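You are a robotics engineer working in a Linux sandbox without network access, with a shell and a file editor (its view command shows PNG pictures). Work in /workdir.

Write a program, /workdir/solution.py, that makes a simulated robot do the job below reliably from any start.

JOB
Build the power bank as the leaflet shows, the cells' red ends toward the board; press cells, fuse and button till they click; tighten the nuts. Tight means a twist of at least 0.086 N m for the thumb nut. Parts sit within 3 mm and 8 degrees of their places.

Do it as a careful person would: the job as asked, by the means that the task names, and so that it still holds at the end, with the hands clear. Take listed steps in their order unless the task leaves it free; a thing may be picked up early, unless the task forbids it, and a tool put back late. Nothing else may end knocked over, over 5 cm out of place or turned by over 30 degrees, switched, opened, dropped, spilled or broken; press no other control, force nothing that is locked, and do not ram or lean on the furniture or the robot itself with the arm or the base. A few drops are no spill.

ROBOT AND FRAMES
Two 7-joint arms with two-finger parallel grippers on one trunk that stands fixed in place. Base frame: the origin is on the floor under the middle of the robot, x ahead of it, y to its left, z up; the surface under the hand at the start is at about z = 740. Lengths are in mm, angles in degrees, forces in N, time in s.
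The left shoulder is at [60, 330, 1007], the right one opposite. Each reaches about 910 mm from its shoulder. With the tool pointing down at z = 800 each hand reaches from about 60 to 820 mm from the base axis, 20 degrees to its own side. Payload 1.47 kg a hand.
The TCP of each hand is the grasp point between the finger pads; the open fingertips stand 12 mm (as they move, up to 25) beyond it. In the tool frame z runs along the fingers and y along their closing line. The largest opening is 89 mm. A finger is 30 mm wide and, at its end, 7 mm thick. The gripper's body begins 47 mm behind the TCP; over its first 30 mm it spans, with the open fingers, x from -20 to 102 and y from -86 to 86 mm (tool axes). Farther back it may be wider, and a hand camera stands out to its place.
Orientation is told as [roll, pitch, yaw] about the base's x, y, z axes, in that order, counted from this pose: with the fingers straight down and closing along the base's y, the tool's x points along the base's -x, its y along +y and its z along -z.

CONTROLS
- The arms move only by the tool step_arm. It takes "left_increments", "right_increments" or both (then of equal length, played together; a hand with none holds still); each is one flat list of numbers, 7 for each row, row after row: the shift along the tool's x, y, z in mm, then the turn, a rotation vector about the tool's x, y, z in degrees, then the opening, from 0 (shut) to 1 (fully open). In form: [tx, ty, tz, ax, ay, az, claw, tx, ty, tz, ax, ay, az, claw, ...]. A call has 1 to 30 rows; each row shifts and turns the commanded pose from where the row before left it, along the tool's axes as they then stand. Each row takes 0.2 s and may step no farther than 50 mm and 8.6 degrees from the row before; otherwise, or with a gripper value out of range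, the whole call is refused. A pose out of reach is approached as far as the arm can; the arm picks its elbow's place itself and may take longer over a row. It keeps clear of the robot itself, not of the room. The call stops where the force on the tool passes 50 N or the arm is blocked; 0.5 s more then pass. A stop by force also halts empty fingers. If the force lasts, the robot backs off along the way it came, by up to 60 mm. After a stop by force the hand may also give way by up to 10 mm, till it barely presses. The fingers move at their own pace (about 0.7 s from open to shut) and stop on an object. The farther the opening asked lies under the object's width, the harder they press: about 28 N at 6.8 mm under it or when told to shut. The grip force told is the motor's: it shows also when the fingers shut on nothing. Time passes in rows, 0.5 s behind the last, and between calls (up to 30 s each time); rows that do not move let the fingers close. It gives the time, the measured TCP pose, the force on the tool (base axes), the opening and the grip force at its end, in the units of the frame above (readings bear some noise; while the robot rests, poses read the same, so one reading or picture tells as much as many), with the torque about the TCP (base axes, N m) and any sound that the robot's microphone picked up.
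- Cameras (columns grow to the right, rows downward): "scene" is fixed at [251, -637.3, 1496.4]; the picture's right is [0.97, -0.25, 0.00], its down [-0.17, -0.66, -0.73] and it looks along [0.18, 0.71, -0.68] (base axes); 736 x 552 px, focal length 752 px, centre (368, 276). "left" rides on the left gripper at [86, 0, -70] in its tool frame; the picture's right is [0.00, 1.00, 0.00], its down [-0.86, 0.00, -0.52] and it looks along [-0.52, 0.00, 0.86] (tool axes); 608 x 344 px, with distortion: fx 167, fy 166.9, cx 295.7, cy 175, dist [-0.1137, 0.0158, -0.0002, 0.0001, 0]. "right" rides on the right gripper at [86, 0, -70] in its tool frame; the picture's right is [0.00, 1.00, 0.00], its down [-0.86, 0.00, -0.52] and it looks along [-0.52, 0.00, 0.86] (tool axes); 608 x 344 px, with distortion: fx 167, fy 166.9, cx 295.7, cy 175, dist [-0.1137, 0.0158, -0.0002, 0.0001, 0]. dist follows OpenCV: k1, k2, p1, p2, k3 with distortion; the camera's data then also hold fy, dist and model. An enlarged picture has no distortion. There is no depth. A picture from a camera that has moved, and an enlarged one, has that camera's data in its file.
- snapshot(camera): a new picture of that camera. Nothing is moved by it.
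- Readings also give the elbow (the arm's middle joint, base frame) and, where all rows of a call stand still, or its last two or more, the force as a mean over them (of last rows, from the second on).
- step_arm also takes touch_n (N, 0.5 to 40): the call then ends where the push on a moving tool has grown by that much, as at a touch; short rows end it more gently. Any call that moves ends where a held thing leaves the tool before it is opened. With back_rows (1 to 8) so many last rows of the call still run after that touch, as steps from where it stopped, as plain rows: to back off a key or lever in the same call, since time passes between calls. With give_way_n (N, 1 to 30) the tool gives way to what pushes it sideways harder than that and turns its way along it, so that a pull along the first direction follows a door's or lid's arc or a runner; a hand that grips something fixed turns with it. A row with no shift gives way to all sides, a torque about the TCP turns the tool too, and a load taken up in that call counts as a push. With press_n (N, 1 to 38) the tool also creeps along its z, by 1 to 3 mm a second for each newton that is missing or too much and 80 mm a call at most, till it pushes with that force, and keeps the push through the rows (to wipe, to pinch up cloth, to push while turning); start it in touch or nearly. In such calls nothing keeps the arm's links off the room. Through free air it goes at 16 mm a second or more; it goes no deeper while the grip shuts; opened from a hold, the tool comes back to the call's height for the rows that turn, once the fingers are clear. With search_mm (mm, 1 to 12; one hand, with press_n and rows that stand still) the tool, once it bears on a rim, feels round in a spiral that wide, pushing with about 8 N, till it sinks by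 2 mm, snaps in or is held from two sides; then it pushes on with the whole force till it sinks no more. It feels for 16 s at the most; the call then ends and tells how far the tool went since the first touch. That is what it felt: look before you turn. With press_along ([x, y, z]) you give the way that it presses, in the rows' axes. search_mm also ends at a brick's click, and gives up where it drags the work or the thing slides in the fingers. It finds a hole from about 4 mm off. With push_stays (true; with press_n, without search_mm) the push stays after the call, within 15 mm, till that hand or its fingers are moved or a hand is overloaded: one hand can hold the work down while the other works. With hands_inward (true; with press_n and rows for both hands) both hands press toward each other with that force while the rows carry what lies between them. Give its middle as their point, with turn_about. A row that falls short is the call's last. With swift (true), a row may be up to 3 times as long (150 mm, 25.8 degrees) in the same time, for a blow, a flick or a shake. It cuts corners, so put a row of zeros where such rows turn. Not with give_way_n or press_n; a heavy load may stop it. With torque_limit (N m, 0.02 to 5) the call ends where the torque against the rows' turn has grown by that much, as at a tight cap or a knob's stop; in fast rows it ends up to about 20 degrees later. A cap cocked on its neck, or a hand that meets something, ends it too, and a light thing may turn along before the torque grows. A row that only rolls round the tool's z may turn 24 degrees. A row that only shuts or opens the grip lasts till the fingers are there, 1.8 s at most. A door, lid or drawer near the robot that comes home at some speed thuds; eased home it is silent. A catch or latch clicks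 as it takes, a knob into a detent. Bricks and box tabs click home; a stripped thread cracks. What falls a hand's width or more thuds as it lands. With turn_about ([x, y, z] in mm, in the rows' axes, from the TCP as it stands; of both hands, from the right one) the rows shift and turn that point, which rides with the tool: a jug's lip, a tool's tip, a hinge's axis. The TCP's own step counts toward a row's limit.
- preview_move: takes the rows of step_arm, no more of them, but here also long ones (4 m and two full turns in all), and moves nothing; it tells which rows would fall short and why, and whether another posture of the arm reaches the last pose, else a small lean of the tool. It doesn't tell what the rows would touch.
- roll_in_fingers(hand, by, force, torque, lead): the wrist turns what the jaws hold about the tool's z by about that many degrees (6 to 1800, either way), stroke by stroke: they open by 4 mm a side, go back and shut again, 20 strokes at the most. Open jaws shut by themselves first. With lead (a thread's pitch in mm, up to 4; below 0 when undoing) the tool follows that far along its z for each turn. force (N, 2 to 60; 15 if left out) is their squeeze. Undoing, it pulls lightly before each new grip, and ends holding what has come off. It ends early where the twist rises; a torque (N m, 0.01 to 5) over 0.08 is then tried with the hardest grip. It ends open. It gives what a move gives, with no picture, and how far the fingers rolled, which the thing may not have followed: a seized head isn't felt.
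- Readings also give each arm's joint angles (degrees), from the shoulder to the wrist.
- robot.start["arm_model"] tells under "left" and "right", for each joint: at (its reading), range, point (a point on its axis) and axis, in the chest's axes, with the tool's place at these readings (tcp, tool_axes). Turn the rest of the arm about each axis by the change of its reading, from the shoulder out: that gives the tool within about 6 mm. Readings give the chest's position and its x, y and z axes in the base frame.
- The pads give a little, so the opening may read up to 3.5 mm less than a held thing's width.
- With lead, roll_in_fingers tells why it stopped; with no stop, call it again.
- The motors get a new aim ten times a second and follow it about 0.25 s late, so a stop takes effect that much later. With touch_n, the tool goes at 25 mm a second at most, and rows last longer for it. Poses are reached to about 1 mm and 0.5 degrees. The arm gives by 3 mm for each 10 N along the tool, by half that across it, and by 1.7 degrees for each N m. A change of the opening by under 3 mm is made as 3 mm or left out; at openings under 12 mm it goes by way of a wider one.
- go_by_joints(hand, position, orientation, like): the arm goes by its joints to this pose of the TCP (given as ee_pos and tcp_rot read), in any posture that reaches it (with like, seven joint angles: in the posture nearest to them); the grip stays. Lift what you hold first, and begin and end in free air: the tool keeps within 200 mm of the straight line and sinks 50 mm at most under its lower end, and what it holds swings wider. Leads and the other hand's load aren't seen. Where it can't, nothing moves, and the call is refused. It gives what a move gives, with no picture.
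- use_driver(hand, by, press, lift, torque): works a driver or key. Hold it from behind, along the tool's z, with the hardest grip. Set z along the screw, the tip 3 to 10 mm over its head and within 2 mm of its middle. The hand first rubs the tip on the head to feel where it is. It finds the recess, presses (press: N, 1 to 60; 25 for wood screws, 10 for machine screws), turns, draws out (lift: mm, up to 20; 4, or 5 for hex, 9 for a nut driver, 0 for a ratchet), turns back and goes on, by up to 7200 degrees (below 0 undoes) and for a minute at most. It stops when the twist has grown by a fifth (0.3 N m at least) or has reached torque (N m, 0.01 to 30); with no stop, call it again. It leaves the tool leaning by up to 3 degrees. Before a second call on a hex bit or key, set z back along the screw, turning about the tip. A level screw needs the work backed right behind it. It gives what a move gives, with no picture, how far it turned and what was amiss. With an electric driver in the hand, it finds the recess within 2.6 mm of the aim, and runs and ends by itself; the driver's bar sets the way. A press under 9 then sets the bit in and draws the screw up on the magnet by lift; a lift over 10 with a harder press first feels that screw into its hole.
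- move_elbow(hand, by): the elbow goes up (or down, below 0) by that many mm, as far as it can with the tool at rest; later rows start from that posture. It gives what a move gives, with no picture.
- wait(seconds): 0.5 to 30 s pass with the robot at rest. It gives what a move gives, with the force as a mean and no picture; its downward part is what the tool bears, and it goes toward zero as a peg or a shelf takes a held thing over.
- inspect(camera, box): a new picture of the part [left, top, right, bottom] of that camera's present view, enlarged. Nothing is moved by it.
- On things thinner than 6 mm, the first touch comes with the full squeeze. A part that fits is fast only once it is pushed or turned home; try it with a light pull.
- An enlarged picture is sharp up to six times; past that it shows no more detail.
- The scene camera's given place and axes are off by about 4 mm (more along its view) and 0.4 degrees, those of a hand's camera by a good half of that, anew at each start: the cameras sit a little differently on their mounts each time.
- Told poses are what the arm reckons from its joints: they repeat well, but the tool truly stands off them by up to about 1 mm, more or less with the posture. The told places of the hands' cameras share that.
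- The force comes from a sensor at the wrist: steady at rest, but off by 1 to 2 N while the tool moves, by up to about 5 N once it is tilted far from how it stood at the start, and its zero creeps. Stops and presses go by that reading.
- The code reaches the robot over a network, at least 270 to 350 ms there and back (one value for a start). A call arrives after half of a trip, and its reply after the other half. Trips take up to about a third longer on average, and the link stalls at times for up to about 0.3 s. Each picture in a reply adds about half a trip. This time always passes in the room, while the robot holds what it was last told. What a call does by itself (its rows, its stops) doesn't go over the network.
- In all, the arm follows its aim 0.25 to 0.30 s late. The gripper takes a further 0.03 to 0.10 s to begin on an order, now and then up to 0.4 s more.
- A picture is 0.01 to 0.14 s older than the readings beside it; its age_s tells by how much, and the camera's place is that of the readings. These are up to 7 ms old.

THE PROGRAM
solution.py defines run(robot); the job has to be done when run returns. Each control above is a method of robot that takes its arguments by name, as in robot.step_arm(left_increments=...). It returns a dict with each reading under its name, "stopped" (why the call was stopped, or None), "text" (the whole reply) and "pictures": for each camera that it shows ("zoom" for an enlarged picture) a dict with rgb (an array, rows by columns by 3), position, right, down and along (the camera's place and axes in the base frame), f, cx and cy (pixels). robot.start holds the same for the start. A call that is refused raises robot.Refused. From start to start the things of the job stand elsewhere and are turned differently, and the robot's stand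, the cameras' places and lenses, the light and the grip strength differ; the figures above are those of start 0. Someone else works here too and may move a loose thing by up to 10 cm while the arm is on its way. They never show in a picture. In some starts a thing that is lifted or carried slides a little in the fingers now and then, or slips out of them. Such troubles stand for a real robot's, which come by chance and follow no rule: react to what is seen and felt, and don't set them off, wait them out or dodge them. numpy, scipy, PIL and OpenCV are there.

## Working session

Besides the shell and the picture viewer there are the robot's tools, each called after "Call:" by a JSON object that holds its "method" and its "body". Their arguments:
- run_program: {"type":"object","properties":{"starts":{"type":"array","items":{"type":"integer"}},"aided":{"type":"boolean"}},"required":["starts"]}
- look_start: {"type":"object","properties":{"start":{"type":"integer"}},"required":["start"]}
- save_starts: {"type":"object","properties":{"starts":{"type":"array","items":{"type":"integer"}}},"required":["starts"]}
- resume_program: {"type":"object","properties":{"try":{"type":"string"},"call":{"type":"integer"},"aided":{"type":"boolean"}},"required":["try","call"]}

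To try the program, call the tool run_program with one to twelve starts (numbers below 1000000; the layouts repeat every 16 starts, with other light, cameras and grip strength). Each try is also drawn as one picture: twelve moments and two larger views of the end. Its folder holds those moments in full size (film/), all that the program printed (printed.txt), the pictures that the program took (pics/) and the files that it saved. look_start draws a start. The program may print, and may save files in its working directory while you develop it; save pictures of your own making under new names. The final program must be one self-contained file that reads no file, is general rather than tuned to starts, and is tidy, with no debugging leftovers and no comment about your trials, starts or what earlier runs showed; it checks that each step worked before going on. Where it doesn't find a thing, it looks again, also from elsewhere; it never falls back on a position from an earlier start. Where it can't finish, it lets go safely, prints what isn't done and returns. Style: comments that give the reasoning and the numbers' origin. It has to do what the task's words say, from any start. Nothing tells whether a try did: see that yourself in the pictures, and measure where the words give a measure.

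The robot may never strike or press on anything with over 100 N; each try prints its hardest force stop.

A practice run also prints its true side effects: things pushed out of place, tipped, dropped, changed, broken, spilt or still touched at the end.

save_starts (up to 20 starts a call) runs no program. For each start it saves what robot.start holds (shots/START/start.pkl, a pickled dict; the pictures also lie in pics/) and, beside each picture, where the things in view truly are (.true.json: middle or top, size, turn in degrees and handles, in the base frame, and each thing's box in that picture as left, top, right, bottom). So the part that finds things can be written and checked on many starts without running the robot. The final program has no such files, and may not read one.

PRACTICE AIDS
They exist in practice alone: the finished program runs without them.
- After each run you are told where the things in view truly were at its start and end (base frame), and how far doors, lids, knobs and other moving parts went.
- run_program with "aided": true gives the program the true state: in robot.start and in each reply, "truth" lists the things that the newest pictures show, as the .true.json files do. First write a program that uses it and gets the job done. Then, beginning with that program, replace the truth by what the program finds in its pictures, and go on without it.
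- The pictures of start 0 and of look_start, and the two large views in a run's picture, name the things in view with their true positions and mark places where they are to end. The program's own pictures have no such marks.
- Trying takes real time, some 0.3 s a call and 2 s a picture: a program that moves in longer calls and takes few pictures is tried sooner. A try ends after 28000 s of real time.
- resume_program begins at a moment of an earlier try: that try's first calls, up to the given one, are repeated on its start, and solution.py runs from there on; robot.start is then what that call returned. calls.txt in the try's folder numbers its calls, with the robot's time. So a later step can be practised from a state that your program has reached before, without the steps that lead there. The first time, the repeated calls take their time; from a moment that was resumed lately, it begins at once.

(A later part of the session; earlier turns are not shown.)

Call:
{"method": "run_program", "body": {"starts": [17,19,22,26,27,28,29,31], "aided": true}}

```text
start 17: the program ran to its end; ended at 201 s after 103 calls; force stops 0; side effects: none; picture: runs/014_start17/film.png
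truly, at the start (base frame, mm): contact plate middle [428.0, -15.0, 755.0], turned -90.0 degrees; contact plate middle [428.0, -55.0, 755.0], turned -90.0 degrees; contact plate middle [428.0, -95.0, 755.0], turned -90.0 degrees; cell clamp middle [468.0, -259.0, 744.0], turned 123.0 degrees; cell clamp middle [355.0, -194.0, 744.0], turned 7.0 degrees; circuit board middle [747.0, -258.0, 750.0], turned 26.0 degrees; clear cover middle [673.0, -95.0, 756.0], turned -90.0 degrees; blue cell middle [693.0, 92.0, 749.0], turned 99.0 degrees; blue cell middle [490.0, -55.0, 749.0], turned 80.0 degrees; blue cell middle [530.0, 53.0, 751.0], turned -154.0 degrees; blue cell middle [384.0, 110.0, 749.0], turned -78.0 degrees; orange fuse middle [630.0, -92.0, 743.0], turned 87.0 degrees; red button cap middle [550.0, -305.0, 746.0], turned -113.0 degrees; thumb nut middle [649.0, -225.0, 745.0], turned 90.0 degrees; thumb nut middle [620.0, -340.0, 745.0], turned -78.0 degrees; thumb nut middle [355.0, 0.0, 745.0], turned -25.0 degrees
truly, at the end (base frame, mm): contact plate middle [428.0, -15.0, 755.0], turned -90.0 degrees; contact plate middle [428.0, -55.0, 755.0], turned -90.0 degrees; contact plate middle [428.0, -95.0, 755.0], turned -90.0 degrees; cell clamp middle [468.0, -259.0, 744.0], turned 123.0 degrees; cell clamp middle [355.0, -194.0, 744.0], turned 7.0 degrees; circuit board middle [747.0, -258.0, 750.0], turned 26.0 degrees; clear cover middle [673.0, -95.0, 756.0], turned -90.0 degrees; blue cell middle [693.0, 92.0, 749.0], turned 99.0 degrees; blue cell middle [490.0, -55.0, 749.0], turned 80.0 degrees; blue cell middle [530.0, 53.0, 751.0], turned -154.0 degrees; blue cell middle [384.0, 110.0, 749.0], turned -78.0 degrees; orange fuse middle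 [630.0, -92.0, 743.0], turned 87.0 degrees; red button cap middle [550.0, -305.0, 746.0], turned -113.0 degrees; thumb nut middle [649.0, -225.0, 745.0], turned 90.0 degrees; thumb nut middle [620.0, -340.0, 745.0], turned -78.0 degrees; thumb nut middle [355.0, 0.0, 745.0], turned -25.0 degrees

start 19: the program ran to its end; ended at 205 s after 102 calls; force stops 0; side effects: none; picture: runs/014_start19/film.png
truly, at the start (base frame, mm): contact plate middle [278.0, 35.0, 755.0], turned -90.0 degrees; contact plate middle [278.0, -5.0, 755.0], turned -90.0 degrees; contact plate middle [278.0, -45.0, 755.0], turned -90.0 degrees; cell clamp middle [224.0, 167.0, 744.0], turned -142.0 degrees; cell clamp middle [591.0, -187.0, 744.0], turned 66.0 degrees; circuit board middle [336.0, -274.0, 750.0], turned -107.0 degrees; clear cover middle [523.0, -45.0, 756.0], turned -90.0 degrees; blue cell middle [242.0, 84.0, 749.0], turned 176.0 degrees; blue cell middle [258.0, 154.0, 749.0], turned -110.0 degrees; blue cell middle [545.0, 131.0, 749.0], turned -69.0 degrees; blue cell middle [597.0, -97.0, 749.0], turned 39.0 degrees; orange fuse middle [329.0, -58.0, 743.0], turned -177.0 degrees; red button cap middle [329.0, -173.0, 746.0], turned -107.0 degrees; thumb nut middle [481.0, -47.0, 745.0], turned -143.0 degrees; thumb nut middle [290.0, -197.0, 745.0], turned 12.0 degrees; thumb nut middle [217.0, 14.0, 745.0], turned -157.0 degrees
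truly, at the end (base frame, mm): contact plate middle [278.0, 35.0, 755.0], turned -90.0 degrees; contact plate middle [278.0, -5.0, 755.0], turned -90.0 degrees; contact plate middle [278.0, -45.0, 755.0], turned -90.0 degrees; cell clamp middle [224.0, 167.0, 744.0], turned -142.0 degrees; cell clamp middle [591.0, -187.0, 744.0], turned 66.0 degrees; circuit board middle [336.0, -274.0, 750.0], turned -107.0 degrees; clear cover middle [523.0, -45.0, 756.0], turned -90.0 degrees; blue cell middle [242.0, 84.0, 749.0], turned 176.0 degrees; blue cell middle [258.0, 154.0, 749.0], turned -110.0 degrees; blue cell middle [545.0, 131.0, 749.0], turned -69.0 degrees; blue cell middle [597.0, -97.0, 749.0], turned 39.0 degrees; orange fuse middle [329.0, -58.0, 743.0], turned -177.0 degrees; red button cap middle [329.0, -173.0, 746.0], turned -107.0 degrees; thumb nut middle [481.0, -47.0, 745.0], turned -143.0 degrees; thumb nut middle [290.0, -197.0, 745.0], turned 12.0 degrees; thumb nut middle [217.0, 14.0, 745.0], turned -157.0 degrees

start 22: the program ran to its end; ended at 203 s after 103 calls; force stops 0; side effects: none; picture: runs/014_start22/film.png
truly, at the start (base frame, mm): contact plate middle [428.0, 85.0, 755.0], turned -90.0 degrees; contact plate middle [428.0, 45.0, 755.0], turned -90.0 degrees; contact plate middle [428.0, 5.0, 755.0], turned -90.0 degrees; cell clamp middle [488.0, 122.0, 744.0], turned -116.0 degrees; cell clamp middle [460.0, -66.0, 744.0], turned -110.0 degrees; circuit board middle [487.0, -201.0, 750.0], turned -157.0 degrees; clear cover middle [673.0, 5.0, 756.0], turned -90.0 degrees; blue cell middle [368.0, 137.0, 749.0], turned 86.0 degrees; blue cell middle [488.0, 20.0, 749.0], turned 60.0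 degrees; blue cell middle [720.0, 165.0, 749.0], turned 19.0 degrees; blue cell middle [692.0, 222.0, 749.0], turned -156.0 degrees; orange fuse middle [736.0, -58.0, 743.0], turned 154.0 degrees; red button cap middle [696.0, -142.0, 746.0], turned 16.0 degrees; thumb nut middle [663.0, -198.0, 745.0], turned 171.0 degrees; thumb nut middle [555.0, -176.0, 745.0], turned -76.0 degrees; thumb nut middle [619.0, 120.0, 745.0], turned 19.0 degrees
truly, at the end (base frame, mm): contact plate middle [428.0, 85.0, 755.0], turned -90.0 degrees; contact plate middle [428.0, 45.0, 755.0], turned -90.0 degrees; contact plate middle [428.0, 5.0, 755.0], turned -90.0 degrees; cell clamp middle [488.0, 122.0, 744.0], turned -116.0 degrees; cell clamp middle [460.0, -66.0, 744.0], turned -110.0 degrees; circuit board middle [487.0, -201.0, 750.0], turned -157.0 degrees; clear cover middle [673.0, 5.0, 756.0], turned -90.0 degrees; blue cell middle [368.0, 137.0, 749.0], turned 86.0 degrees; blue cell middle [488.0, 20.0, 749.0], turned 60.0 degrees; blue cell middle [720.0, 165.0, 749.0], turned 19.0 degrees; blue cell middle [692.0, 222.0, 749.0], turned -156.0 degrees; orange fuse middle [736.0, -58.0, 743.0], turned 154.0 degrees; red button cap middle [696.0, -142.0, 746.0], turned 16.0 degrees; thumb nut middle [663.0, -198.0, 745.0], turned 171.0 degrees; thumb nut middle [555.0, -176.0, 745.0], turned -76.0 degrees; thumb nut middle [619.0, 120.0, 745.0], turned 19.0 degrees

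start 26: the program ran to its end; ended at 206 s after 103 calls; force stops 0; side effects: none; picture: runs/014_start26/film.png
truly, at the start (base frame, mm): contact plate middle [378.0, 85.0, 755.0], turned -90.0 degrees; contact plate middle [378.0, 45.0, 755.0], turned -90.0 degrees; contact plate middle [378.0, 5.0, 755.0], turned -90.0 degrees; cell clamp middle [610.0, -180.0, 744.0], turned 91.0 degrees; cell clamp middle [439.0, 131.0, 744.0], turned 9.0 degrees; circuit board middle [484.0, -192.0, 750.0], turned -79.0 degrees; clear cover middle [623.0, 5.0, 756.0], turned -90.0 degrees; blue cell middle [330.0, -44.0, 749.0], turned -34.0 degrees; blue cell middle [698.0, -22.0, 749.0], turned -101.0 degrees; blue cell middle [343.0, 198.0, 749.0], turned -119.0 degrees; blue cell middle [595.0, 240.0, 752.0], turned -173.0 degrees; orange fuse middle [705.0, -182.0, 743.0], turned -66.0 degrees; red button cap middle [549.0, -162.0, 746.0], turned 143.0 degrees; thumb nut middle [306.0, 73.0, 745.0], turned -45.0 degrees; thumb nut middle [357.0, -126.0, 745.0], turned 171.0 degrees; thumb nut middle [590.0, -146.0, 745.0], turned 36.0 degrees
truly, at the end (base frame, mm): contact plate middle [378.0, 85.0, 755.0], turned -90.0 degrees; contact plate middle [378.0, 45.0, 755.0], turned -90.0 degrees; contact plate middle [378.0, 5.0, 755.0], turned -90.0 degrees; cell clamp middle [610.0, -180.0, 744.0], turned 91.0 degrees; cell clamp middle [439.0, 131.0, 744.0], turned 9.0 degrees; circuit board middle [484.0, -192.0, 750.0], turned -79.0 degrees; clear cover middle [623.0, 5.0, 756.0], turned -90.0 degrees; blue cell middle [330.0, -44.0, 749.0], turned -34.0 degrees; blue cell middle [698.0, -22.0, 749.0], turned -101.0 degrees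; blue cell middle [343.0, 198.0, 749.0], turned -119.0 degrees; blue cell middle [595.0, 240.0, 752.0], turned -173.0 degrees; orange fuse middle [705.0, -182.0, 743.0], turned -66.0 degrees; red button cap middle [549.0, -162.0, 746.0], turned 143.0 degrees; thumb nut middle [306.0, 73.0, 745.0], turned -45.0 degrees; thumb nut middle [357.0, -126.0, 745.0], turned 171.0 degrees; thumb nut middle [590.0, -146.0, 745.0], turned 36.0 degrees

start 27: the program crashed; ended at 166 s after 83 calls; force stops 0; side effects: none; picture: runs/014_start27/film.png
truly, at the start (base frame, mm): contact plate middle [328.0, 185.0, 755.0], turned -90.0 degrees; contact plate middle [328.0, 145.0, 755.0], turned -90.0 degrees; contact plate middle [328.0, 105.0, 755.0], turned -90.0 degrees; cell clamp middle [382.0, -5.0, 744.0], turned 17.0 degrees; cell clamp middle [271.0, 249.0, 744.0], turned 18.0 degrees; circuit board middle [560.0, -64.0, 750.0], turned 97.0 degrees; clear cover middle [573.0, 105.0, 756.0], turned -90.0 degrees; blue cell middle [413.0, 276.0, 754.0], turned -95.0 degrees; blue cell middle [312.0, 262.0, 749.0], turned 50.0 degrees; blue cell middle [582.0, 330.0, 749.0], turned 175.0 degrees; blue cell middle [609.0, 285.0, 749.0], turned 1.0 degrees; orange fuse middle [298.0, 53.0, 743.0], turned 81.0 degrees; red button cap middle [442.0, -78.0, 746.0], turned -69.0 degrees; thumb nut middle [356.0, 60.0, 745.0], turned 104.0 degrees; thumb nut middle [589.0, -131.0, 745.0], turned 155.0 degrees; thumb nut middle [533.0, 134.0, 745.0], turned 172.0 degrees
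truly, at the end (base frame, mm): contact plate middle [328.0, 185.0, 755.0], turned -90.0 degrees; contact plate middle [328.0, 145.0, 755.0], turned -90.0 degrees; contact plate middle [328.0, 105.0, 755.0], turned -90.0 degrees; cell clamp middle [382.0, -5.0, 744.0], turned 17.0 degrees; cell clamp middle [271.0, 249.0, 744.0], turned 18.0 degrees; circuit board middle [560.0, -64.0, 750.0], turned 97.0 degrees; clear cover middle [573.0, 105.0, 756.0], turned -90.0 degrees; blue cell middle [413.0, 276.0, 754.0], turned -95.0 degrees; blue cell middle [312.0, 262.0, 749.0], turned 50.0 degrees; blue cell middle [582.0, 330.0, 749.0], turned 175.0 degrees; blue cell middle [609.0, 285.0, 749.0], turned 1.0 degrees; orange fuse middle [298.0, 53.0, 743.0], turned 81.0 degrees; red button cap middle [442.0, -78.0, 746.0], turned -69.0 degrees; thumb nut middle [356.0, 60.0, 745.0], turned 104.0 degrees; thumb nut middle [589.0, -131.0, 745.0], turned 155.0 degrees; thumb nut middle [533.0, 134.0, 745.0], turned 172.0 degrees
Traceback (most recent call last):
  File "solution.py", line 1711, in run
    arm,views=job.look_down(kind,np.array(t['centre'])+rng.normal(0,3,3),job.arms)
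              ~~~~~~~~~~~~~^^^^^^^^^^^^^^^^^^^^^^^^^^^^^^^^^^^^^^^^^^^^^^^^^^^^^^^
  File "solution.py", line 1213, in look_down
    self.go(arm, goal, OPEN)
    ~~~~~~~^^^^^^^^^^^^^^^^^
  File "solution.py", line 1137, in go
    arm.travel(goal, opening)
    ~~~~~~~~~~^^^^^^^^^^^^^^^
  File "solution.py", line 785, in travel
    self.follow(path + [goal])
    ~~~~~~~~~~~^^^^^^^^^^^^^^^
  File "solution.py", line 723, in follow
    raise Setback(f"the {self.hand} arm fell short")
<run_path>.Setback: the right arm fell short

start 28: the program ran to its end; ended at 205 s after 101 calls; force stops 0; side effects: none; picture: runs/014_start28/film.png
truly, at the start (base frame, mm): contact plate middle [278.0, 85.0, 755.0], turned -90.0 degrees; contact plate middle [278.0, 45.0, 755.0], turned -90.0 degrees; contact plate middle [278.0, 5.0, 755.0], turned -90.0 degrees; cell clamp middle [598.0, 10.0, 744.0], turned -127.0 degrees; cell clamp middle [379.0, -205.0, 744.0], turned 156.0 degrees; circuit board middle [311.0, -84.0, 750.0], turned -124.0 degrees; clear cover middle [523.0, 5.0, 756.0], turned -90.0 degrees; blue cell middle [582.0, 122.0, 749.0], turned -85.0 degrees; blue cell middle [335.0, -172.0, 749.0], turned -89.0 degrees; blue cell middle [303.0, 145.0, 752.0], turned -82.0 degrees; blue cell middle [242.0, 224.0, 749.0], turned -68.0 degrees; orange fuse middle [452.0, -226.0, 743.0], turned -113.0 degrees; red button cap middle [617.0, -44.0, 746.0], turned 179.0 degrees; thumb nut middle [214.0, -37.0, 745.0], turned 122.0 degrees; thumb nut middle [242.0, 159.0, 745.0], turned -151.0 degrees; thumb nut middle [237.0, -169.0, 745.0], turned 164.0 degrees
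truly, at the end (base frame, mm): contact plate middle [278.0, 85.0, 755.0], turned -90.0 degrees; contact plate middle [278.0, 45.0, 755.0], turned -90.0 degrees; contact plate middle [278.0, 5.0, 755.0], turned -90.0 degrees; cell clamp middle [598.0, 10.0, 744.0], turned -127.0 degrees; cell clamp middle [379.0, -205.0, 744.0], turned 156.0 degrees; circuit board middle [311.0, -84.0, 750.0], turned -124.0 degrees; clear cover middle [523.0, 5.0, 756.0], turned -90.0 degrees; blue cell middle [582.0, 122.0, 749.0], turned -85.0 degrees; blue cell middle [335.0, -172.0, 749.0], turned -89.0 degrees; blue cell middle [303.0, 145.0, 752.0], turned -82.0 degrees; blue cell middle [242.0, 224.0, 749.0], turned -68.0 degrees; orange fuse middle [452.0, -226.0, 743.0], turned -113.0 degrees; red button cap middle [617.0, -44.0, 746.0], turned 179.0 degrees; thumb nut middle [214.0, -37.0, 745.0], turned 122.0 degrees; thumb nut middle [242.0, 159.0, 745.0], turned -151.0 degrees; thumb nut middle [237.0, -169.0, 745.0], turned 164.0 degrees

start 29: the program ran to its end; ended at 194 s after 101 calls; force stops 0; side effects: none; picture: runs/014_start29/film.png
truly, at the start (base frame, mm): contact plate middle [428.0, 35.0, 755.0], turned -90.0 degrees; contact plate middle [428.0, -5.0, 755.0], turned -90.0 degrees; contact plate middle [428.0, -45.0, 755.0], turned -90.0 degrees; cell clamp middle [620.0, 83.0, 744.0], turned 158.0 degrees; cell clamp middle [487.0, -41.0, 744.0], turned -167.0 degrees; circuit board middle [572.0, -241.0, 750.0], turned -96.0 degrees; clear cover middle [673.0, -45.0, 756.0], turned -90.0 degrees; blue cell middle [374.0, 122.0, 749.0], turned 66.0 degrees; blue cell middle [368.0, 14.0, 749.0], turned 98.0 degrees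; blue cell middle [671.0, 154.0, 749.0], turned -117.0 degrees; blue cell middle [755.0, 4.0, 749.0], turned -107.0 degrees; orange fuse middle [609.0, -24.0, 745.0], turned 45.0 degrees; red button cap middle [744.0, -88.0, 746.0], turned -104.0 degrees; thumb nut middle [693.0, -296.0, 745.0], turned 168.0 degrees; thumb nut middle [632.0, -199.0, 745.0], turned -155.0 degrees; thumb nut middle [434.0, -122.0, 745.0], turned 43.0 degrees
truly, at the end (base frame, mm): contact plate middle [428.0, 35.0, 755.0], turned -90.0 degrees; contact plate middle [428.0, -5.0, 755.0], turned -90.0 degrees; contact plate middle [428.0, -45.0, 755.0], turned -90.0 degrees; cell clamp middle [620.0, 83.0, 744.0], turned 158.0 degrees; cell clamp middle [487.0, -41.0, 744.0], turned -167.0 degrees; circuit board middle [572.0, -241.0, 750.0], turned -96.0 degrees; clear cover middle [673.0, -45.0, 756.0], turned -90.0 degrees; blue cell middle [374.0, 122.0, 749.0], turned 66.0 degrees; blue cell middle [368.0, 14.0, 749.0], turned 98.0 degrees; blue cell middle [671.0, 154.0, 749.0], turned -117.0 degrees; blue cell middle [755.0, 4.0, 749.0], turned -107.0 degrees; orange fuse middle [609.0, -24.0, 745.0], turned 45.0 degrees; red button cap middle [744.0, -88.0, 746.0], turned -104.0 degrees; thumb nut middle [693.0, -296.0, 745.0], turned 168.0 degrees; thumb nut middle [632.0, -199.0, 745.0], turned -155.0 degrees; thumb nut middle [434.0, -122.0, 745.0], turned 43.0 degrees

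start 31: the program ran to its end; ended at 191 s after 100 calls; force stops 0; side effects: none; picture: runs/014_start31/film.png
truly, at the start (base frame, mm): contact plate middle [278.0, 185.0, 755.0], turned -90.0 degrees; contact plate middle [278.0, 145.0, 755.0], turned -90.0 degrees; contact plate middle [278.0, 105.0, 755.0], turned -90.0 degrees; cell clamp middle [406.0, -83.0, 744.0], turned -111.0 degrees; cell clamp middle [242.0, -119.0, 744.0], turned -70.0 degrees; circuit board middle [596.0, 44.0, 750.0], turned 21.0 degrees; clear cover middle [523.0, 105.0, 756.0], turned -90.0 degrees; blue cell middle [228.0, 125.0, 749.0], turned -89.0 degrees; blue cell middle [235.0, 277.0, 749.0], turned 53.0 degrees; blue cell middle [459.0, 283.0, 754.0], turned -93.0 degrees; blue cell middle [529.0, 284.0, 749.0], turned 39.0 degrees; orange fuse middle [335.0, -133.0, 743.0], turned -154.0 degrees; red button cap middle [353.0, 12.0, 746.0], turned -26.0 degrees; thumb nut middle [238.0, 22.0, 745.0], turned 31.0 degrees; thumb nut middle [355.0, 94.0, 745.0], turned -93.0 degrees; thumb nut middle [609.0, -63.0, 745.0], turned -70.0 degrees
truly, at the end (base frame, mm): contact plate middle [278.0, 185.0, 755.0], turned -90.0 degrees; contact plate middle [278.0, 145.0, 755.0], turned -90.0 degrees; contact plate middle [278.0, 105.0, 755.0], turned -90.0 degrees; cell clamp middle [406.0, -83.0, 744.0], turned -111.0 degrees; cell clamp middle [242.0, -119.0, 744.0], turned -70.0 degrees; circuit board middle [596.0, 44.0, 750.0], turned 21.0 degrees; clear cover middle [523.0, 105.0, 756.0], turned -90.0 degrees; blue cell middle [228.0, 125.0, 749.0], turned -89.0 degrees; blue cell middle [235.0, 277.0, 749.0], turned 53.0 degrees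; blue cell middle [459.0, 283.0, 754.0], turned -93.0 degrees; blue cell middle [529.0, 284.0, 749.0], turned 39.0 degrees; orange fuse middle [335.0, -133.0, 743.0], turned -154.0 degrees; red button cap middle [353.0, 12.0, 746.0], turned -26.0 degrees; thumb nut middle [238.0, 22.0, 745.0], turned 31.0 degrees; thumb nut middle [355.0, 94.0, 745.0], turned -93.0 degrees; thumb nut middle [609.0, -63.0, 745.0], turned -70.0 degrees
```

```bash
cd /workdir && ls runs | tail -10 && tail -7 runs/014_start27/log.txt | cut -c1-420; grep -h calibrated runs/014_*/log.txt; grep -h "@ case" runs/014_*/log.txt; ls runs/014_start17 | head -20; ls runs/014_start17/pics | head -8; cat runs/014_*/log.txt | grep -o "J3 -\?[0-9]*" | sort | uniq -c | sort -k3 -n | sed -n '1,3p;$p'
```

```text
013_start0
013_start2
014_start17
014_start19
014_start22
014_start26
014_start27
014_start28
014_start29
014_start31
#77 t159.4 r 3  [282.5, 110.1, 855.1] [0.3, 0.1, -120.0] F [-0.6, 0.3, -0.2] w 88.8 J3 -23 J7 -2 right joints allow a turn about the tool's z of: [210.0, -180.0]
#78 look right
#79 t161.6 r 4  [370.7, 93.4, 854.3] [-0.1, -0.3, -120.0] F [-0.4, 0.2, -0.2] w 88.8 J3 -24 J7 -14 right joints allow a turn about the tool's z of: [220.0, -170.0]
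#80 look right
#81 t164.2 r 5  [249.9, 166.3, 855.3] [-0.1, -0.1, -104.8] F [-0.7, 0.4, -0.3] w 88.8 J3 -18 J7 -12 right joints allow a turn about the tool's z of: [210.0, -170.0]
#82 look right
#83 t166.3 r 4  [187.6, 210.6, 855.3] [-0.1, -0.1, -104.8] F [-0.5, 0.1, -0.1] w 88.8 J3 -15 J7 -4 right hand out of reach, approached as far as the arm can: row 3 (row 3: the arm would meet the other arm; short by 14.0 mm and 0.0 degrees) | right joints allow a turn about the tool's z of: [200.0, -60.0]
  @ calibrated right 739.1 [ 1.15  0.24  4.22  0.3   0.05 -0.01] [557.52 -94.61 739.1    0.02  -0.01   0.4 ] 
  @ calibrated left 739.3 [ 1.03 -0.12 -0.43 -0.01 -0.03 -0.08] [558.09 -94.66 739.3    0.01  -0.02  -0.02] 
  @ calibrated right 738.7 [ 0.74 -1.9  -0.16 -0.13  0.13  0.05] [407.12 -44.77 738.7    0.01  -0.    -0.1 ] 
  @ calibrated left 739.2 [-1.25 -0.42  2.43 -0.18 -0.25 -0.08] [408.33 -43.87 739.2    0.02  -0.    -0.08] 
  @ calibrated right 738.7 [ 1.33 -0.26  1.01 -0.04 -0.09 -0.09] [558.77   4.69 738.7   -0.01  -0.     0.03] 
  @ calibrated left 739.2 [-0.98 -0.77  2.97  0.01  0.1   0.07] [558.49   4.67 739.2    0.01  -0.01  -0.02] 
  @ calibrated right 738.8 [ 1.32 -1.49 -0.82 -0.15 -0.03 -0.05] [507.65   4.83 738.8   -0.01  -0.01   0.05] 
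  @ calibrated left 738.9 [-2.42 -3.37 -1.86 -0.06 -0.07 -0.01] [508.47   5.33 738.9    0.    -0.01  -0.1 ] 
  @ calibrated right 738.7 [-1.17 -0.73  1.84  0.03 -0.39 -0.11] [458.65 105.01 738.7   -0.03   0.01   0.02] 
  @ calibrated left 739.0 [-0.79 -1.89 -3.07 -0.12  0.    0.04] [458.4  105.13 739.    -0.01  -0.01  -0.35] 
  @ calibrated right 738.7 [ 0.15 -3.86  1.5  -0.2   0.06  0.14] [408.26   5.33 738.7   -0.03  -0.    -0.13] 
  @ calibrated left 739.0 [ 0.12 -1.22  2.79 -0.12  0.02 -0.08] [408.41   5.6  739.     0.01  -0.01   0.23] 
  @ calibrated right 739.6 [-0.78 -0.14 -1.23 -0.2   0.01  0.04] [557.85 -43.78 739.6    0.02  -0.    -0.03] 
  @ calibrated left 739.5 [-0.83  0.    0.24 -0.2   0.05  0.06] [558.35 -44.12 739.5    0.01  -0.     0.06] 
  @ calibrated right 738.7 [ 0.54 -0.77 -1.02 -0.09 -0.05 -0.07] [408.14 105.49 738.7   -0.02  -0.02   0.24] 
  @ calibrated left 739.0 [-1.13 -2.33  1.62  0.18 -0.05  0.03] [408.04 105.28 739.     0.01  -0.02  -0.09] 
  @ case [556. -94. 740.] leaflet 814.0 
  @ case [406. -46. 740.] leaflet 646.0 
  @ case [559.   2. 740.] leaflet 798.0 
  @ case [508.  11. 740.] leaflet 740.0 
  @ case [460. 107. 740.] leaflet 702.0 
  @ case [409.   8. 740.] leaflet 676.0 
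  @ case [556. -43. 740.] leaflet 806.0 
  @ case [406. 107. 740.] leaflet 650.0 
calls.txt
film
film.png
log.txt
looks.pkl
pics
printed.txt
replies.pkl
solution.py
state.pkl
truth.json
000_left.json
000_left.png
000_right.json
000_right.png
000_scene.json
000_scene.png
004_zoom.json
004_zoom.png
      1 J3 -157
      1 J3 -156
      1 J3 -154
      1 J3 132
```

```bash
cd /workdir && for d in runs/014_*; do echo $d; grep -E "^#[0-9]+ t" $d/log.txt | awk '{for(i=1;i<=NF;i++) if($i=="J3") j=$(i+1); if (j>65||j<-65) print}' | sed 's/F \[[^]]*\]//' | cut -c1-110 | head -4; done; sed -n 1,60p runs/014_start17/log.txt | grep -E "^#[0-9]+ t" | sed 's/F \[[^]]*\]//' | cut -c1-100
```

```text
runs/014_start17
#16 t28.3 r 12  [556.4, -94.3, 904.8] [-0.1, 0.3, 165.6]  w 88.8 J3 -75 J7 11 right joints allow a turn about 
#18 t32.1 r 12  [555.9, -94.0, 834.8] [0.1, 0.1, 85.5]  w 88.8 J3 -78 J7 83 right joints allow a turn about th
#20 t44.5 r 13  [530.9, -70.5, 825.8] [0.0, -0.1, -179.7]  w 0.0 J3 -68 J7 -4 right joints allow a turn about 
#21 t47.7 r 14 {'touch_n': 3} [531.2, -70.2, 801.4] [0.0, -0.1, -179.8]  w 0.0 J3 -66 J7 -5 right joints allow
runs/014_start19
#30 t74.5 l 12  [405.6, -44.6, 905.7] [-0.2, 0.0, 12.5]  w 88.7 J3 82 J7 -89 left joints allow a turn about th
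#39 t105.5 l 6  [267.6, -114.9, 855.4] [0.2, 0.1, 104.9]  w 88.7 J3 68 J7 14 left joints allow a turn about th
#43 t113.7 l 22  [298.6, 499.6, 1001.6] [0.2, 0.2, -145.0]  w 88.7 J3 132 J7 52 left joints allow a turn about
#45 t121.6 r 13  [521.1, -227.3, 854.9] [-0.2, -0.1, -150.2]  w 88.7 J3 -102 J7 13 right joints allow a turn a
runs/014_start22
#18 t31.8 r 12  [559.2, 1.2, 834.7] [0.0, 0.1, 93.5]  w 88.7 J3 -70 J7 89 right joints allow a turn about the 
#23 t57.9 r 18  [299.5, -500.6, 998.7] [-0.1, 0.3, 145.2]  w 0.0 J3 -156 J7 -17 right joints allow a turn abou
runs/014_start26
#18 t33.0 r 12  [509.0, 10.7, 834.7] [0.0, 0.0, 97.3]  w 88.8 J3 -71 J7 87 right joints allow a turn about the
#23 t59.0 r 18  [301.6, -501.0, 1000.2] [0.0, 0.0, 145.2]  w 0.0 J3 -157 J7 -15 right joints allow a turn abou
#31 t79.4 l 12  [507.0, 4.6, 905.3] [-0.1, 0.3, 24.0]  w 88.8 J3 69 J7 -95 left joints allow a turn about the 
#80 t169.5 l 4  [284.7, -1.7, 855.2] [0.0, -0.1, 149.9]  w 88.8 J3 76 J7 12 left joints allow a turn about the
runs/014_start27
runs/014_start28
#30 t76.9 l 12  [408.1, 5.7, 905.2] [-0.3, -0.1, 17.0]  w 88.9 J3 79 J7 -101 left joints allow a turn about th
#47 t116.7 l 5  [210.7, -87.4, 855.8] [0.3, -0.1, 105.0]  w 88.9 J3 76 J7 12 left joints allow a turn about th
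#51 t121.9 l 6  [260.5, -9.6, 854.6] [0.1, 0.2, 120.1]  w 88.9 J3 106 J7 15 left joints allow a turn about the
#53 t124.3 l 4  [202.9, -78.8, 855.6] [-0.1, -0.3, 120.1]  w 88.9 J3 75 J7 21 left joints allow a turn about t
runs/014_start29
#16 t28.6 r 11  [555.2, -43.1, 905.0] [-0.1, 0.3, 170.0]  w 88.8 J3 -68 J7 14 right joints allow a turn about 
#18 t32.4 r 12  [555.4, -43.2, 834.7] [0.1, 0.0, 90.0]  w 88.8 J3 -73 J7 86 right joints allow a turn about th
#23 t57.7 r 17  [299.6, -501.1, 998.6] [-0.2, 0.0, 145.0]  w 0.0 J3 -154 J7 -18 right joints allow a turn abou
runs/014_start31
#1 t3.4 r 13  [500.2, -200.0, 1040.2] [-0.1, -0.1, -89.9]  w 88.8 J3 -58 J7 -68 right joints allow a
#2 t6.8 l 13  [500.3, 200.0, 1040.0] [0.2, -0.1, 90.0]  w 88.8 J3 -16 J7 -73 left joints allow a tur
#11 t18.2 l 17  [300.1, 499.0, 999.3] [0.3, -0.1, -145.1]  w 88.8 J3 -21 J7 13 left joints allow a t
#12 t20.9 r 9  [555.8, -94.2, 905.1] [0.2, 0.0, -34.6]  w 88.8 J3 -47 J7 -134 right joints allow a t
#14 t24.6 r 12  [556.3, -94.3, 835.1] [-0.2, -0.3, -114.6]  w 88.8 J3 -57 J7 -65 right joints allow 
#16 t28.3 r 12  [556.4, -94.3, 904.8] [-0.1, 0.3, 165.6]  w 88.8 J3 -75 J7 11 right joints allow a t
#18 t32.1 r 12  [555.9, -94.0, 834.8] [0.1, 0.1, 85.5]  w 88.8 J3 -78 J7 83 right joints allow a tur
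#20 t44.5 r 13  [530.9, -70.5, 825.8] [0.0, -0.1, -179.7]  w 0.0 J3 -68 J7 -4 right joints allow a t
#21 t47.7 r 14 {'touch_n': 3} [531.2, -70.2, 801.4] [0.0, -0.1, -179.8]  w 0.0 J3 -66 J7 -5 right jo
#22 t48.8 r 1  [531.0, -70.9, 825.3] [0.1, -0.1, -179.8]  w 0.0 J3 -68 J7 -4 right joints allow a tu
#23 t58.1 r 16  [299.5, -500.7, 997.3] [-0.3, 0.1, 145.0]  w 0.0 J3 -150 J7 -22 right joints allow a
#24 t62.6 r go_by_joints {'position': [300.0, -500.0, 1000.0], 'orientation': [0, 0, np.float64(145.
#25 t67.6 l 20  [555.7, -95.4, 835.1] [-0.1, 0.0, -100.7]  w 88.8 J3 19 J7 128 left joints allow a t
#27 t71.2 l 11  [556.9, -94.4, 905.4] [0.2, 0.1, 179.5]  w 88.8 J3 32 J7 51 left joints allow a turn
#29 t74.9 l 12  [556.2, -94.4, 835.4] [0.1, 0.0, 99.5]  w 88.8 J3 43 J7 -22 left joints allow a turn
#31 t78.7 l 12  [557.9, -94.5, 905.0] [-0.1, 0.0, 19.5]  w 88.8 J3 57 J7 -100 left joints allow a tu
#33 t91.9 l 22  [531.2, -70.2, 825.9] [-0.2, 0.0, -180.0]  w 0.0 J3 32 J7 55 left joints allow a tur
#34 t95.4 l 14 {'touch_n': 3} [531.9, -71.0, 801.6] [-0.2, 0.0, 180.0]  w 0.0 J3 30 J7 55 left joint
#35 t96.6 l 1  [531.6, -70.5, 825.6] [-0.1, 0.0, -180.0]  w 0.0 J3 31 J7 54 left joints allow a turn
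#36 t106.1 l 19  [299.8, 500.5, 998.2] [0.2, 0.0, -145.2]  w 0.0 J3 -6 J7 3 left joints allow a turn
#37 t109.6 r 12  [534.3, -339.8, 854.8] [0.1, 0.1, 179.8]  w 88.8 J3 17 J7 2 right joints allow a tu
#39 t111.8 r 4  [620.7, -340.2, 855.1] [0.0, -0.1, 179.9]  w 88.8 J3 15 J7 4 right joints allow a tu
#41 t114.1 r 5  [463.5, -307.4, 854.9] [0.0, 0.1, 179.9]  w 88.8 J3 18 J7 2 right joints allow a tur
#43 t116.4 r 4  [494.5, -391.7, 854.4] [-0.2, -0.1, -179.7]  w 88.8 J3 12 J7 -8 right joints allow a
#45 t118.9 r 6  [385.6, -255.6, 855.4] [-0.1, 0.0, -179.6]  w 88.8 J3 24 J7 4 right joints allow a t
#47 t121.0 r 4  [416.7, -171.3, 855.1] [-0.1, -0.1, 179.9]  w 88.8 J3 33 J7 20 right joints allow a 
#49 t124.0 r 8  [657.3, -260.7, 855.0] [-0.2, -0.1, 179.9]  w 88.8 J3 24 J7 16 right joints allow a 
#51 t126.2 r 4  [743.0, -260.5, 854.9] [0.4, 0.0, 179.9]  w 88.8 J3 20 J7 13 right joints allow a tu
#53 t128.8 r 6  [556.6, -226.0, 854.5] [-0.2, 0.1, 179.8]  w 88.8 J3 26 J7 19 right joints allow a t
```

```bash
cd /workdir && ls && wc -l sol/* && cat sol/01_head.py sol/02_models.py
```

```text
build.py
cal10.pkl
dev.py
devpart.py
dm.py
exp
geo.py
he0.npy
mont.py
pics
runs
shots
show.py
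sol
solution.py
start0
t1.py
t10.py
t11.py
t2.py
t3.py
t4.py
t5.py
t6.py
t7.py
t8.py
t9.py
  106 sol/01_head.py
  159 sol/02_models.py
  353 sol/03_vision.py
  180 sol/04_arm.py
  210 sol/05_kit.py
   88 sol/06_bench.py
  527 sol/07_job.py
 1623 total
"""Build the power bank of the leaflet with two arms and their hand cameras.

Loose parts are found by colour in a top-down map, then measured by fitting a
small solid model to their edges in two close pictures. Before a part goes in,
one picture from just above measures both the case (it has play in its jig) and
the part in the fingers. Every step is felt and looked at afterwards, and a part
that was moved, has slid or has fallen is found and taken again.

Lengths are in mm, angles in degrees, forces in N. A pose is a 4 x 4 matrix.
"""
from copy import copy
from dataclasses import dataclass, field, replace
from functools import cache

import cv2
import numpy as np
from scipy.spatial.transform import Rotation

TABLE_Z = 740.0  # from the task; refined by touch before anything is gripped
X, Y, UP = np.eye(3)


class Setback(Exception):
    """A step did not work out; the part is to be looked for and taken again."""


class Dropped(Setback):
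    """The part left the fingers at this place."""

    def __init__(self, place):
        super().__init__("it slipped out of the fingers")
        self.place = place


class Stuck(Exception):
    """The job cannot be carried on."""


# ---------------------------------------------------------------- geometry

def pose(position=(0, 0, 0), axes=np.eye(3)):
    T = np.eye(4)
    T[:3, :3], T[:3, 3] = axes, position
    return T


def turn(x=0.0, y=0.0, z=0.0):
    """The rotation with this rotation vector."""
    return Rotation.from_rotvec([x, y, z], degrees=True).as_matrix()


def rotation_vector(axes):
    return Rotation.from_matrix(axes).as_rotvec(degrees=True)


def at(x=0.0, y=0.0, z=0.0, yaw=0.0):
    return pose((x, y, z), turn(z=yaw))


def inverse(T):
    return pose(-T[:3, :3].T @ T[:3, 3], T[:3, :3].T)


def carry(T, points):
    return np.asarray(points, float) @ T[:3, :3].T + T[:3, 3]


def unit(v):
    v = np.asarray(v, float)
    return v / (np.linalg.norm(v, axis=-1, keepdims=True) + 1e-12)


def bearing(v):
    return np.degrees(np.arctan2(v[1], v[0]))


def wrap(angle):
    return (angle + 180) % 360 - 180


def span(a, b):
    """Distance in the plane of the table."""
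    return float(np.hypot(a[0] - b[0], a[1] - b[1]))


def frame(x, z):
    x, z = unit(x), unit(z)
    return np.stack([x, np.cross(z, x), z], 1)


DOWN = np.diag([-1.0, 1.0, -1.0])  # the tool's axes at roll, pitch and yaw 0


def tool_at(x, y, z, yaw):
    return pose((x, y, z), turn(z=yaw) @ DOWN)


def tool_yaw(T):
    return bearing(-T[:2, 0])


def nudged(T, step, axes=np.eye(3)):
    """T shifted by step[:3] and turned about its own origin by step[3:], along the given axes."""
    return pose(T[:3, 3] + axes @ step[:3], turn(*(axes @ step[3:])) @ T[:3, :3])


# ---------------------------------------------------------------- solid models

LYING_X = turn(y=90)  # takes a prism's own z axis to x
LYING_Y = turn(x=90)  # takes it to -y, and the prism's y to z


@dataclass
class Prism:
    """A convex outline drawn out along z. With bottom == top it is a mark on a face."""
    outline: np.ndarray
    bottom: float
    top: float
    tint: str = None
    axes: np.ndarray = field(default_factory=lambda: np.eye(3))
    rounding: tuple = (0, 0)  # radii of the bottom and top edges

    def corners(self, z):
        return np.column_stack([self.outline, np.full(len(self.outline), z)]) @ self.axes.T

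    def normals(self):
        """Outward normals of the sides, the bottom and the top."""
        edge = np.roll(self.outline, -1, 0) - self.outline
        sides = unit(np.column_stack([edge[:, 1], -edge[:, 0], np.zeros(len(edge))]))
        return np.vstack([sides, -UP, UP]) @ self.axes.T


def box(x, y, z, tint=None, rounding=0):
    (x0, x1), (y0, y1) = sorted(x), sorted(y)
    return Prism(np.array([[x0, y0], [x1, y0], [x1, y1], [x0, y1]], float), *z, tint, rounding=(rounding, rounding))


def rod(x, y, diameter, z, tint=None, axes=np.eye(3), rounding=(0, 0)):
    angles = np.arange(28) * 2 * np.pi / 28
    outline = np.column_stack([np.cos(angles), np.sin(angles)]) * diameter / 2 + [x, y]
    return Prism(outline, *z, tint, axes, rounding)


def about(middle, size):
    return middle - size / 2, middle + size / 2


class Model:
    """Prisms, with points sampled along their edges for fitting to pictures."""

    def __init__(self, prisms, spacing=1.0):
        self.solids = [p for p in prisms if p.top > p.bottom]
        self.corners = np.vstack([p.corners(z) for p in self.solids for z in (p.bottom, p.top)])
        self.planes = np.vstack([p.normals() for p in self.solids])
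        self.offsets = np.concatenate([
            (p.normals() @ np.vstack([p.corners(p.bottom), p.corners(p.top)]).T).max(1) for p in self.solids])
        self.first_plane = np.cumsum([0] + [len(p.outline) + 2 for p in self.solids[:-1]])
        samples = []
        for prism in prisms:
            for start, end, face_a, face_b, smooth, radius in self.edges(prism):
                count = max(1, round(np.linalg.norm(end - start) / spacing))
                for t in (np.arange(count) + 0.5) / count:
                    samples.append((start + t * (end - start), unit(end - start), face_a, face_b, smooth, radius,
                                    TINTS.index(prism.tint) if prism.tint else -1))
        (self.points, self.tangents, self.face_a, self.face_b,
         self.smooth, self.radii, self.tints) = map(np.array, zip(*samples))

    @staticmethod
    def edges(prism):
        low, high, normals = prism.corners(prism.bottom), prism.corners(prism.top), prism.normals()
        count = len(low)
        for i in range(count):
            j = (i + 1) % count
            if prism.top == prism.bottom:
                yield high[i], high[j], normals[-1], normals[-1], False, 0
            else:
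                yield low[i], low[j], normals[i], normals[-2], False, prism.rounding[0]
                yield high[i], high[j], normals[i], normals[-1], False, prism.rounding[1]
                yield low[j], high[j], normals[i], normals[j], count > 8, min(prism.rounding) * (count <= 8)

    def hides(self, points, eye):
        """Which points lie behind or within a solid, seen from the eye (both in the model's frame)."""
        depth = points @ self.planes.T - self.offsets + 0.1  # the margin keeps a solid from hiding its own edges
        rate = (eye - points) @ self.planes.T
        cross = -depth / np.where(np.abs(rate) < 1e-9, 1e-9, rate)
        enter = np.maximum.reduceat(np.where(rate <= -1e-9, cross, 0), self.first_plane, 1)
        leave = np.minimum.reduceat(np.where(rate > -1e-9, cross, 1), self.first_plane, 1)
        return (np.maximum(enter, 0) < leave).any(1)


# The kit's measures, taken from enlarged pictures of its parts. The case's frame
# stands on the table under its middle, with the board's end toward -y.
TINTS = ["table", "wood", "grey", "black", "green", "blue", "clear", "red", "orange", "brass"]
JIG_TOP, FLOOR, RIB_TOP, RIM, STUD_TOP = 7.0, 10.4, 19.2, 37.0, 49.0
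CELL_D = 18.3
CELL_TOP = FLOOR + CELL_D
BOARD_Y, BOARD_Z = -74.5, 14.3
PLATE_Y = (-45.7, 24.2, 94.05)
BAY_X, BAY_Y = (-11.1, 11.1), (-10.75, 59.1)
STUDS = ((-19.5, -104.05), (19.5, 104.05), (19.5, -104.05), (-19.5, 104.05))  # crosswise, as nuts are tightened


def case_prisms():
    prisms = [box((-25, 25), (-109, 109), (JIG_TOP, FLOOR))]
    a, b, c = PLATE_Y  # the ribs leave 4 mm slots for the plates
    ribs = ((a - 4.8, a - 2), (a + 2, b - 2), (b + 2, c - 2), (c + 2, c + 4.8))
    prisms += [box((-1.4, 1.4), y, (FLOOR, RIB_TOP)) for y in ribs]
    for side in (-1, 1):
        prisms += [box((25.05 * side, 28 * side), (-112, 112), (JIG_TOP, RIM)),
                   box((-25, 25), (109.1 * side, 112 * side), (JIG_TOP, RIM))]
        prisms += [box((20.8 * side, 25.05 * side), y, (FLOOR, RIB_TOP)) for y in ribs]
        prisms += [box((14.1 * side, 25.05 * side), (99.1 * end, 109.1 * end), (FLOOR, RIM)) for end in (-1, 1)]
        for y, shift in ((y, shift) for y in BAY_Y for shift in (-8.75, 8.75)):  # the clamps' guides
            prisms.append(box((22.1 * side, 25.05 * side), about(y + shift, 2.3), (RIB_TOP, 36)))
        for y in BAY_Y:  # the plus and minus signs
            prisms += [box(about(11.1 * side, 8.6), about(y - 23.4, 1.9), (FLOOR, FLOOR)),
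                       box(about(11.1 * side, 1.9), about(y - 23.4, 8.6), (FLOOR, FLOOR)),
                       box(about(11.1 * side, 1.9), about(y + 23.15, 7.8), (FLOOR, FLOOR))]
    prisms += [rod(x, y, 4, (RIM, STUD_TOP - 0.8)) for x, y in STUDS]
    for x, y in ((0, -91), (16, -58), (-16, -58)):  # the board's pegs
        prisms += [rod(x, y, 8, (FLOOR, BOARD_Z)), rod(x, y, 4, (BOARD_Z, 19.2))]
    return prisms


CASE = Model(case_prisms(), 1.5)

# Each part's frame is at its middle, with z up as it sits in the power bank.
PLATE = Model([box((-24.5, 24.5), (-1.55, 1.55), (-12, 12), "green"),
               *(rod(x, -2.4, 10, (1.55, 1.55), axes=turn(z=face) @ LYING_Y)  # the contacts
                 for x in BAY_X for face in (0, 180))])
CELL = Model([rod(0, 0, CELL_D, (-32.3, 25.3), "blue", LYING_X), rod(0, 0, CELL_D, (25.3, 32.3), "red", LYING_X)])
CLAMP = Model([box((-24.5, 24.5), (-7, 7), (-2.3, 2.3), "black"), box((-23.7, 23.7), (-6.2, 6.2), (-3.7, 3.7))])
BOARD = Model([  # its frame is at the middle of the card
    box((-22.5, 22.5), (-23.4, 23.4), (-1, 1), "green"),
    box((-8, 8), (-8, 8), (1, 13), rounding=1.6),                    # the switch
    rod(0, 0, 3.9, (13, 17.2), rounding=(0, 0.8)),                   # its stem
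    box((-9.85, 11.85), (12.2, 21.95), (1, 8.8)),                    # the fuse's holder
    box(about(0.95, 15), about(17.1, 2.7), (8.8, 8.8)),              # its slot
    box(about(-0.8, 8.1), (-23.35, -16.5), (1, 4.1), rounding=1),    # the socket
    *(box(about(x, a), about(y, b), (1, 2))                          # the chips
      for x, y, a, b in ((14, -14.5, 8, 8.7), (-15.5, -0.5, 8.8, 8.9), (15.6, 11.5, 5.7, 6.9))),
    *(rod(x, y, 5, (1, 1)) for x, y in ((16.5, 0), (-16.5, 16), (-16.5, -16)))])
CAP = Model([rod(0, 0, 13, (-8, 8), "red", rounding=(0, 1.26))], 0.7)
FUSE = Model([box((-9.5, 9.5), (-2.6, 2.6), (-5.5, 5.5), "orange", 1.1),  # its frame is at the middle of the body
              *(box((1.75 * side, 7.05 * side), (-0.87, 0.87), (-11, -5.5)) for side in (-1, 1))], 0.7)
COVER = Model([box((-112, 112), (-28, 28), (-2.5, 2.5), "clear"), rod(-BOARD_Y, 0, 16, (2.5, 2.5))], 2.0)
NUT = Model([rod(0, 0, 15.8, (-3.7, 5.5), "brass"), rod(0, 0, 11, (-5.5, -3.7)), rod(0, 0, 4.65, (5.5, 5.5))], 0.7)


def fingertip(opening):
    """How far the fingertips stand beyond the TCP: they swing back as the fingers open."""
    return float(np.interp(opening, [27, 44, 56, 67, 89], [25.3, 23.8, 21.8, 19.4, 12.4]))


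def fingers(opening):
    """The fingers in the tool's frame, a little oversize, as things that hide others."""
    tip, inner = fingertip(opening), opening / 2
    prisms = []
    for side in (-1, 1):
        prisms += [box((-16, 16), (side * inner, side * (inner + 9)), (tip - 20, tip + 0.5)),
                   box((-17, 17), (side * inner, side * (inner + 16)), (tip - 45, tip - 17)),
                   box((-17, 17), (side * inner, side * (inner + 40)), (-60, tip - 38))]
    return Model(prisms, 100)
```

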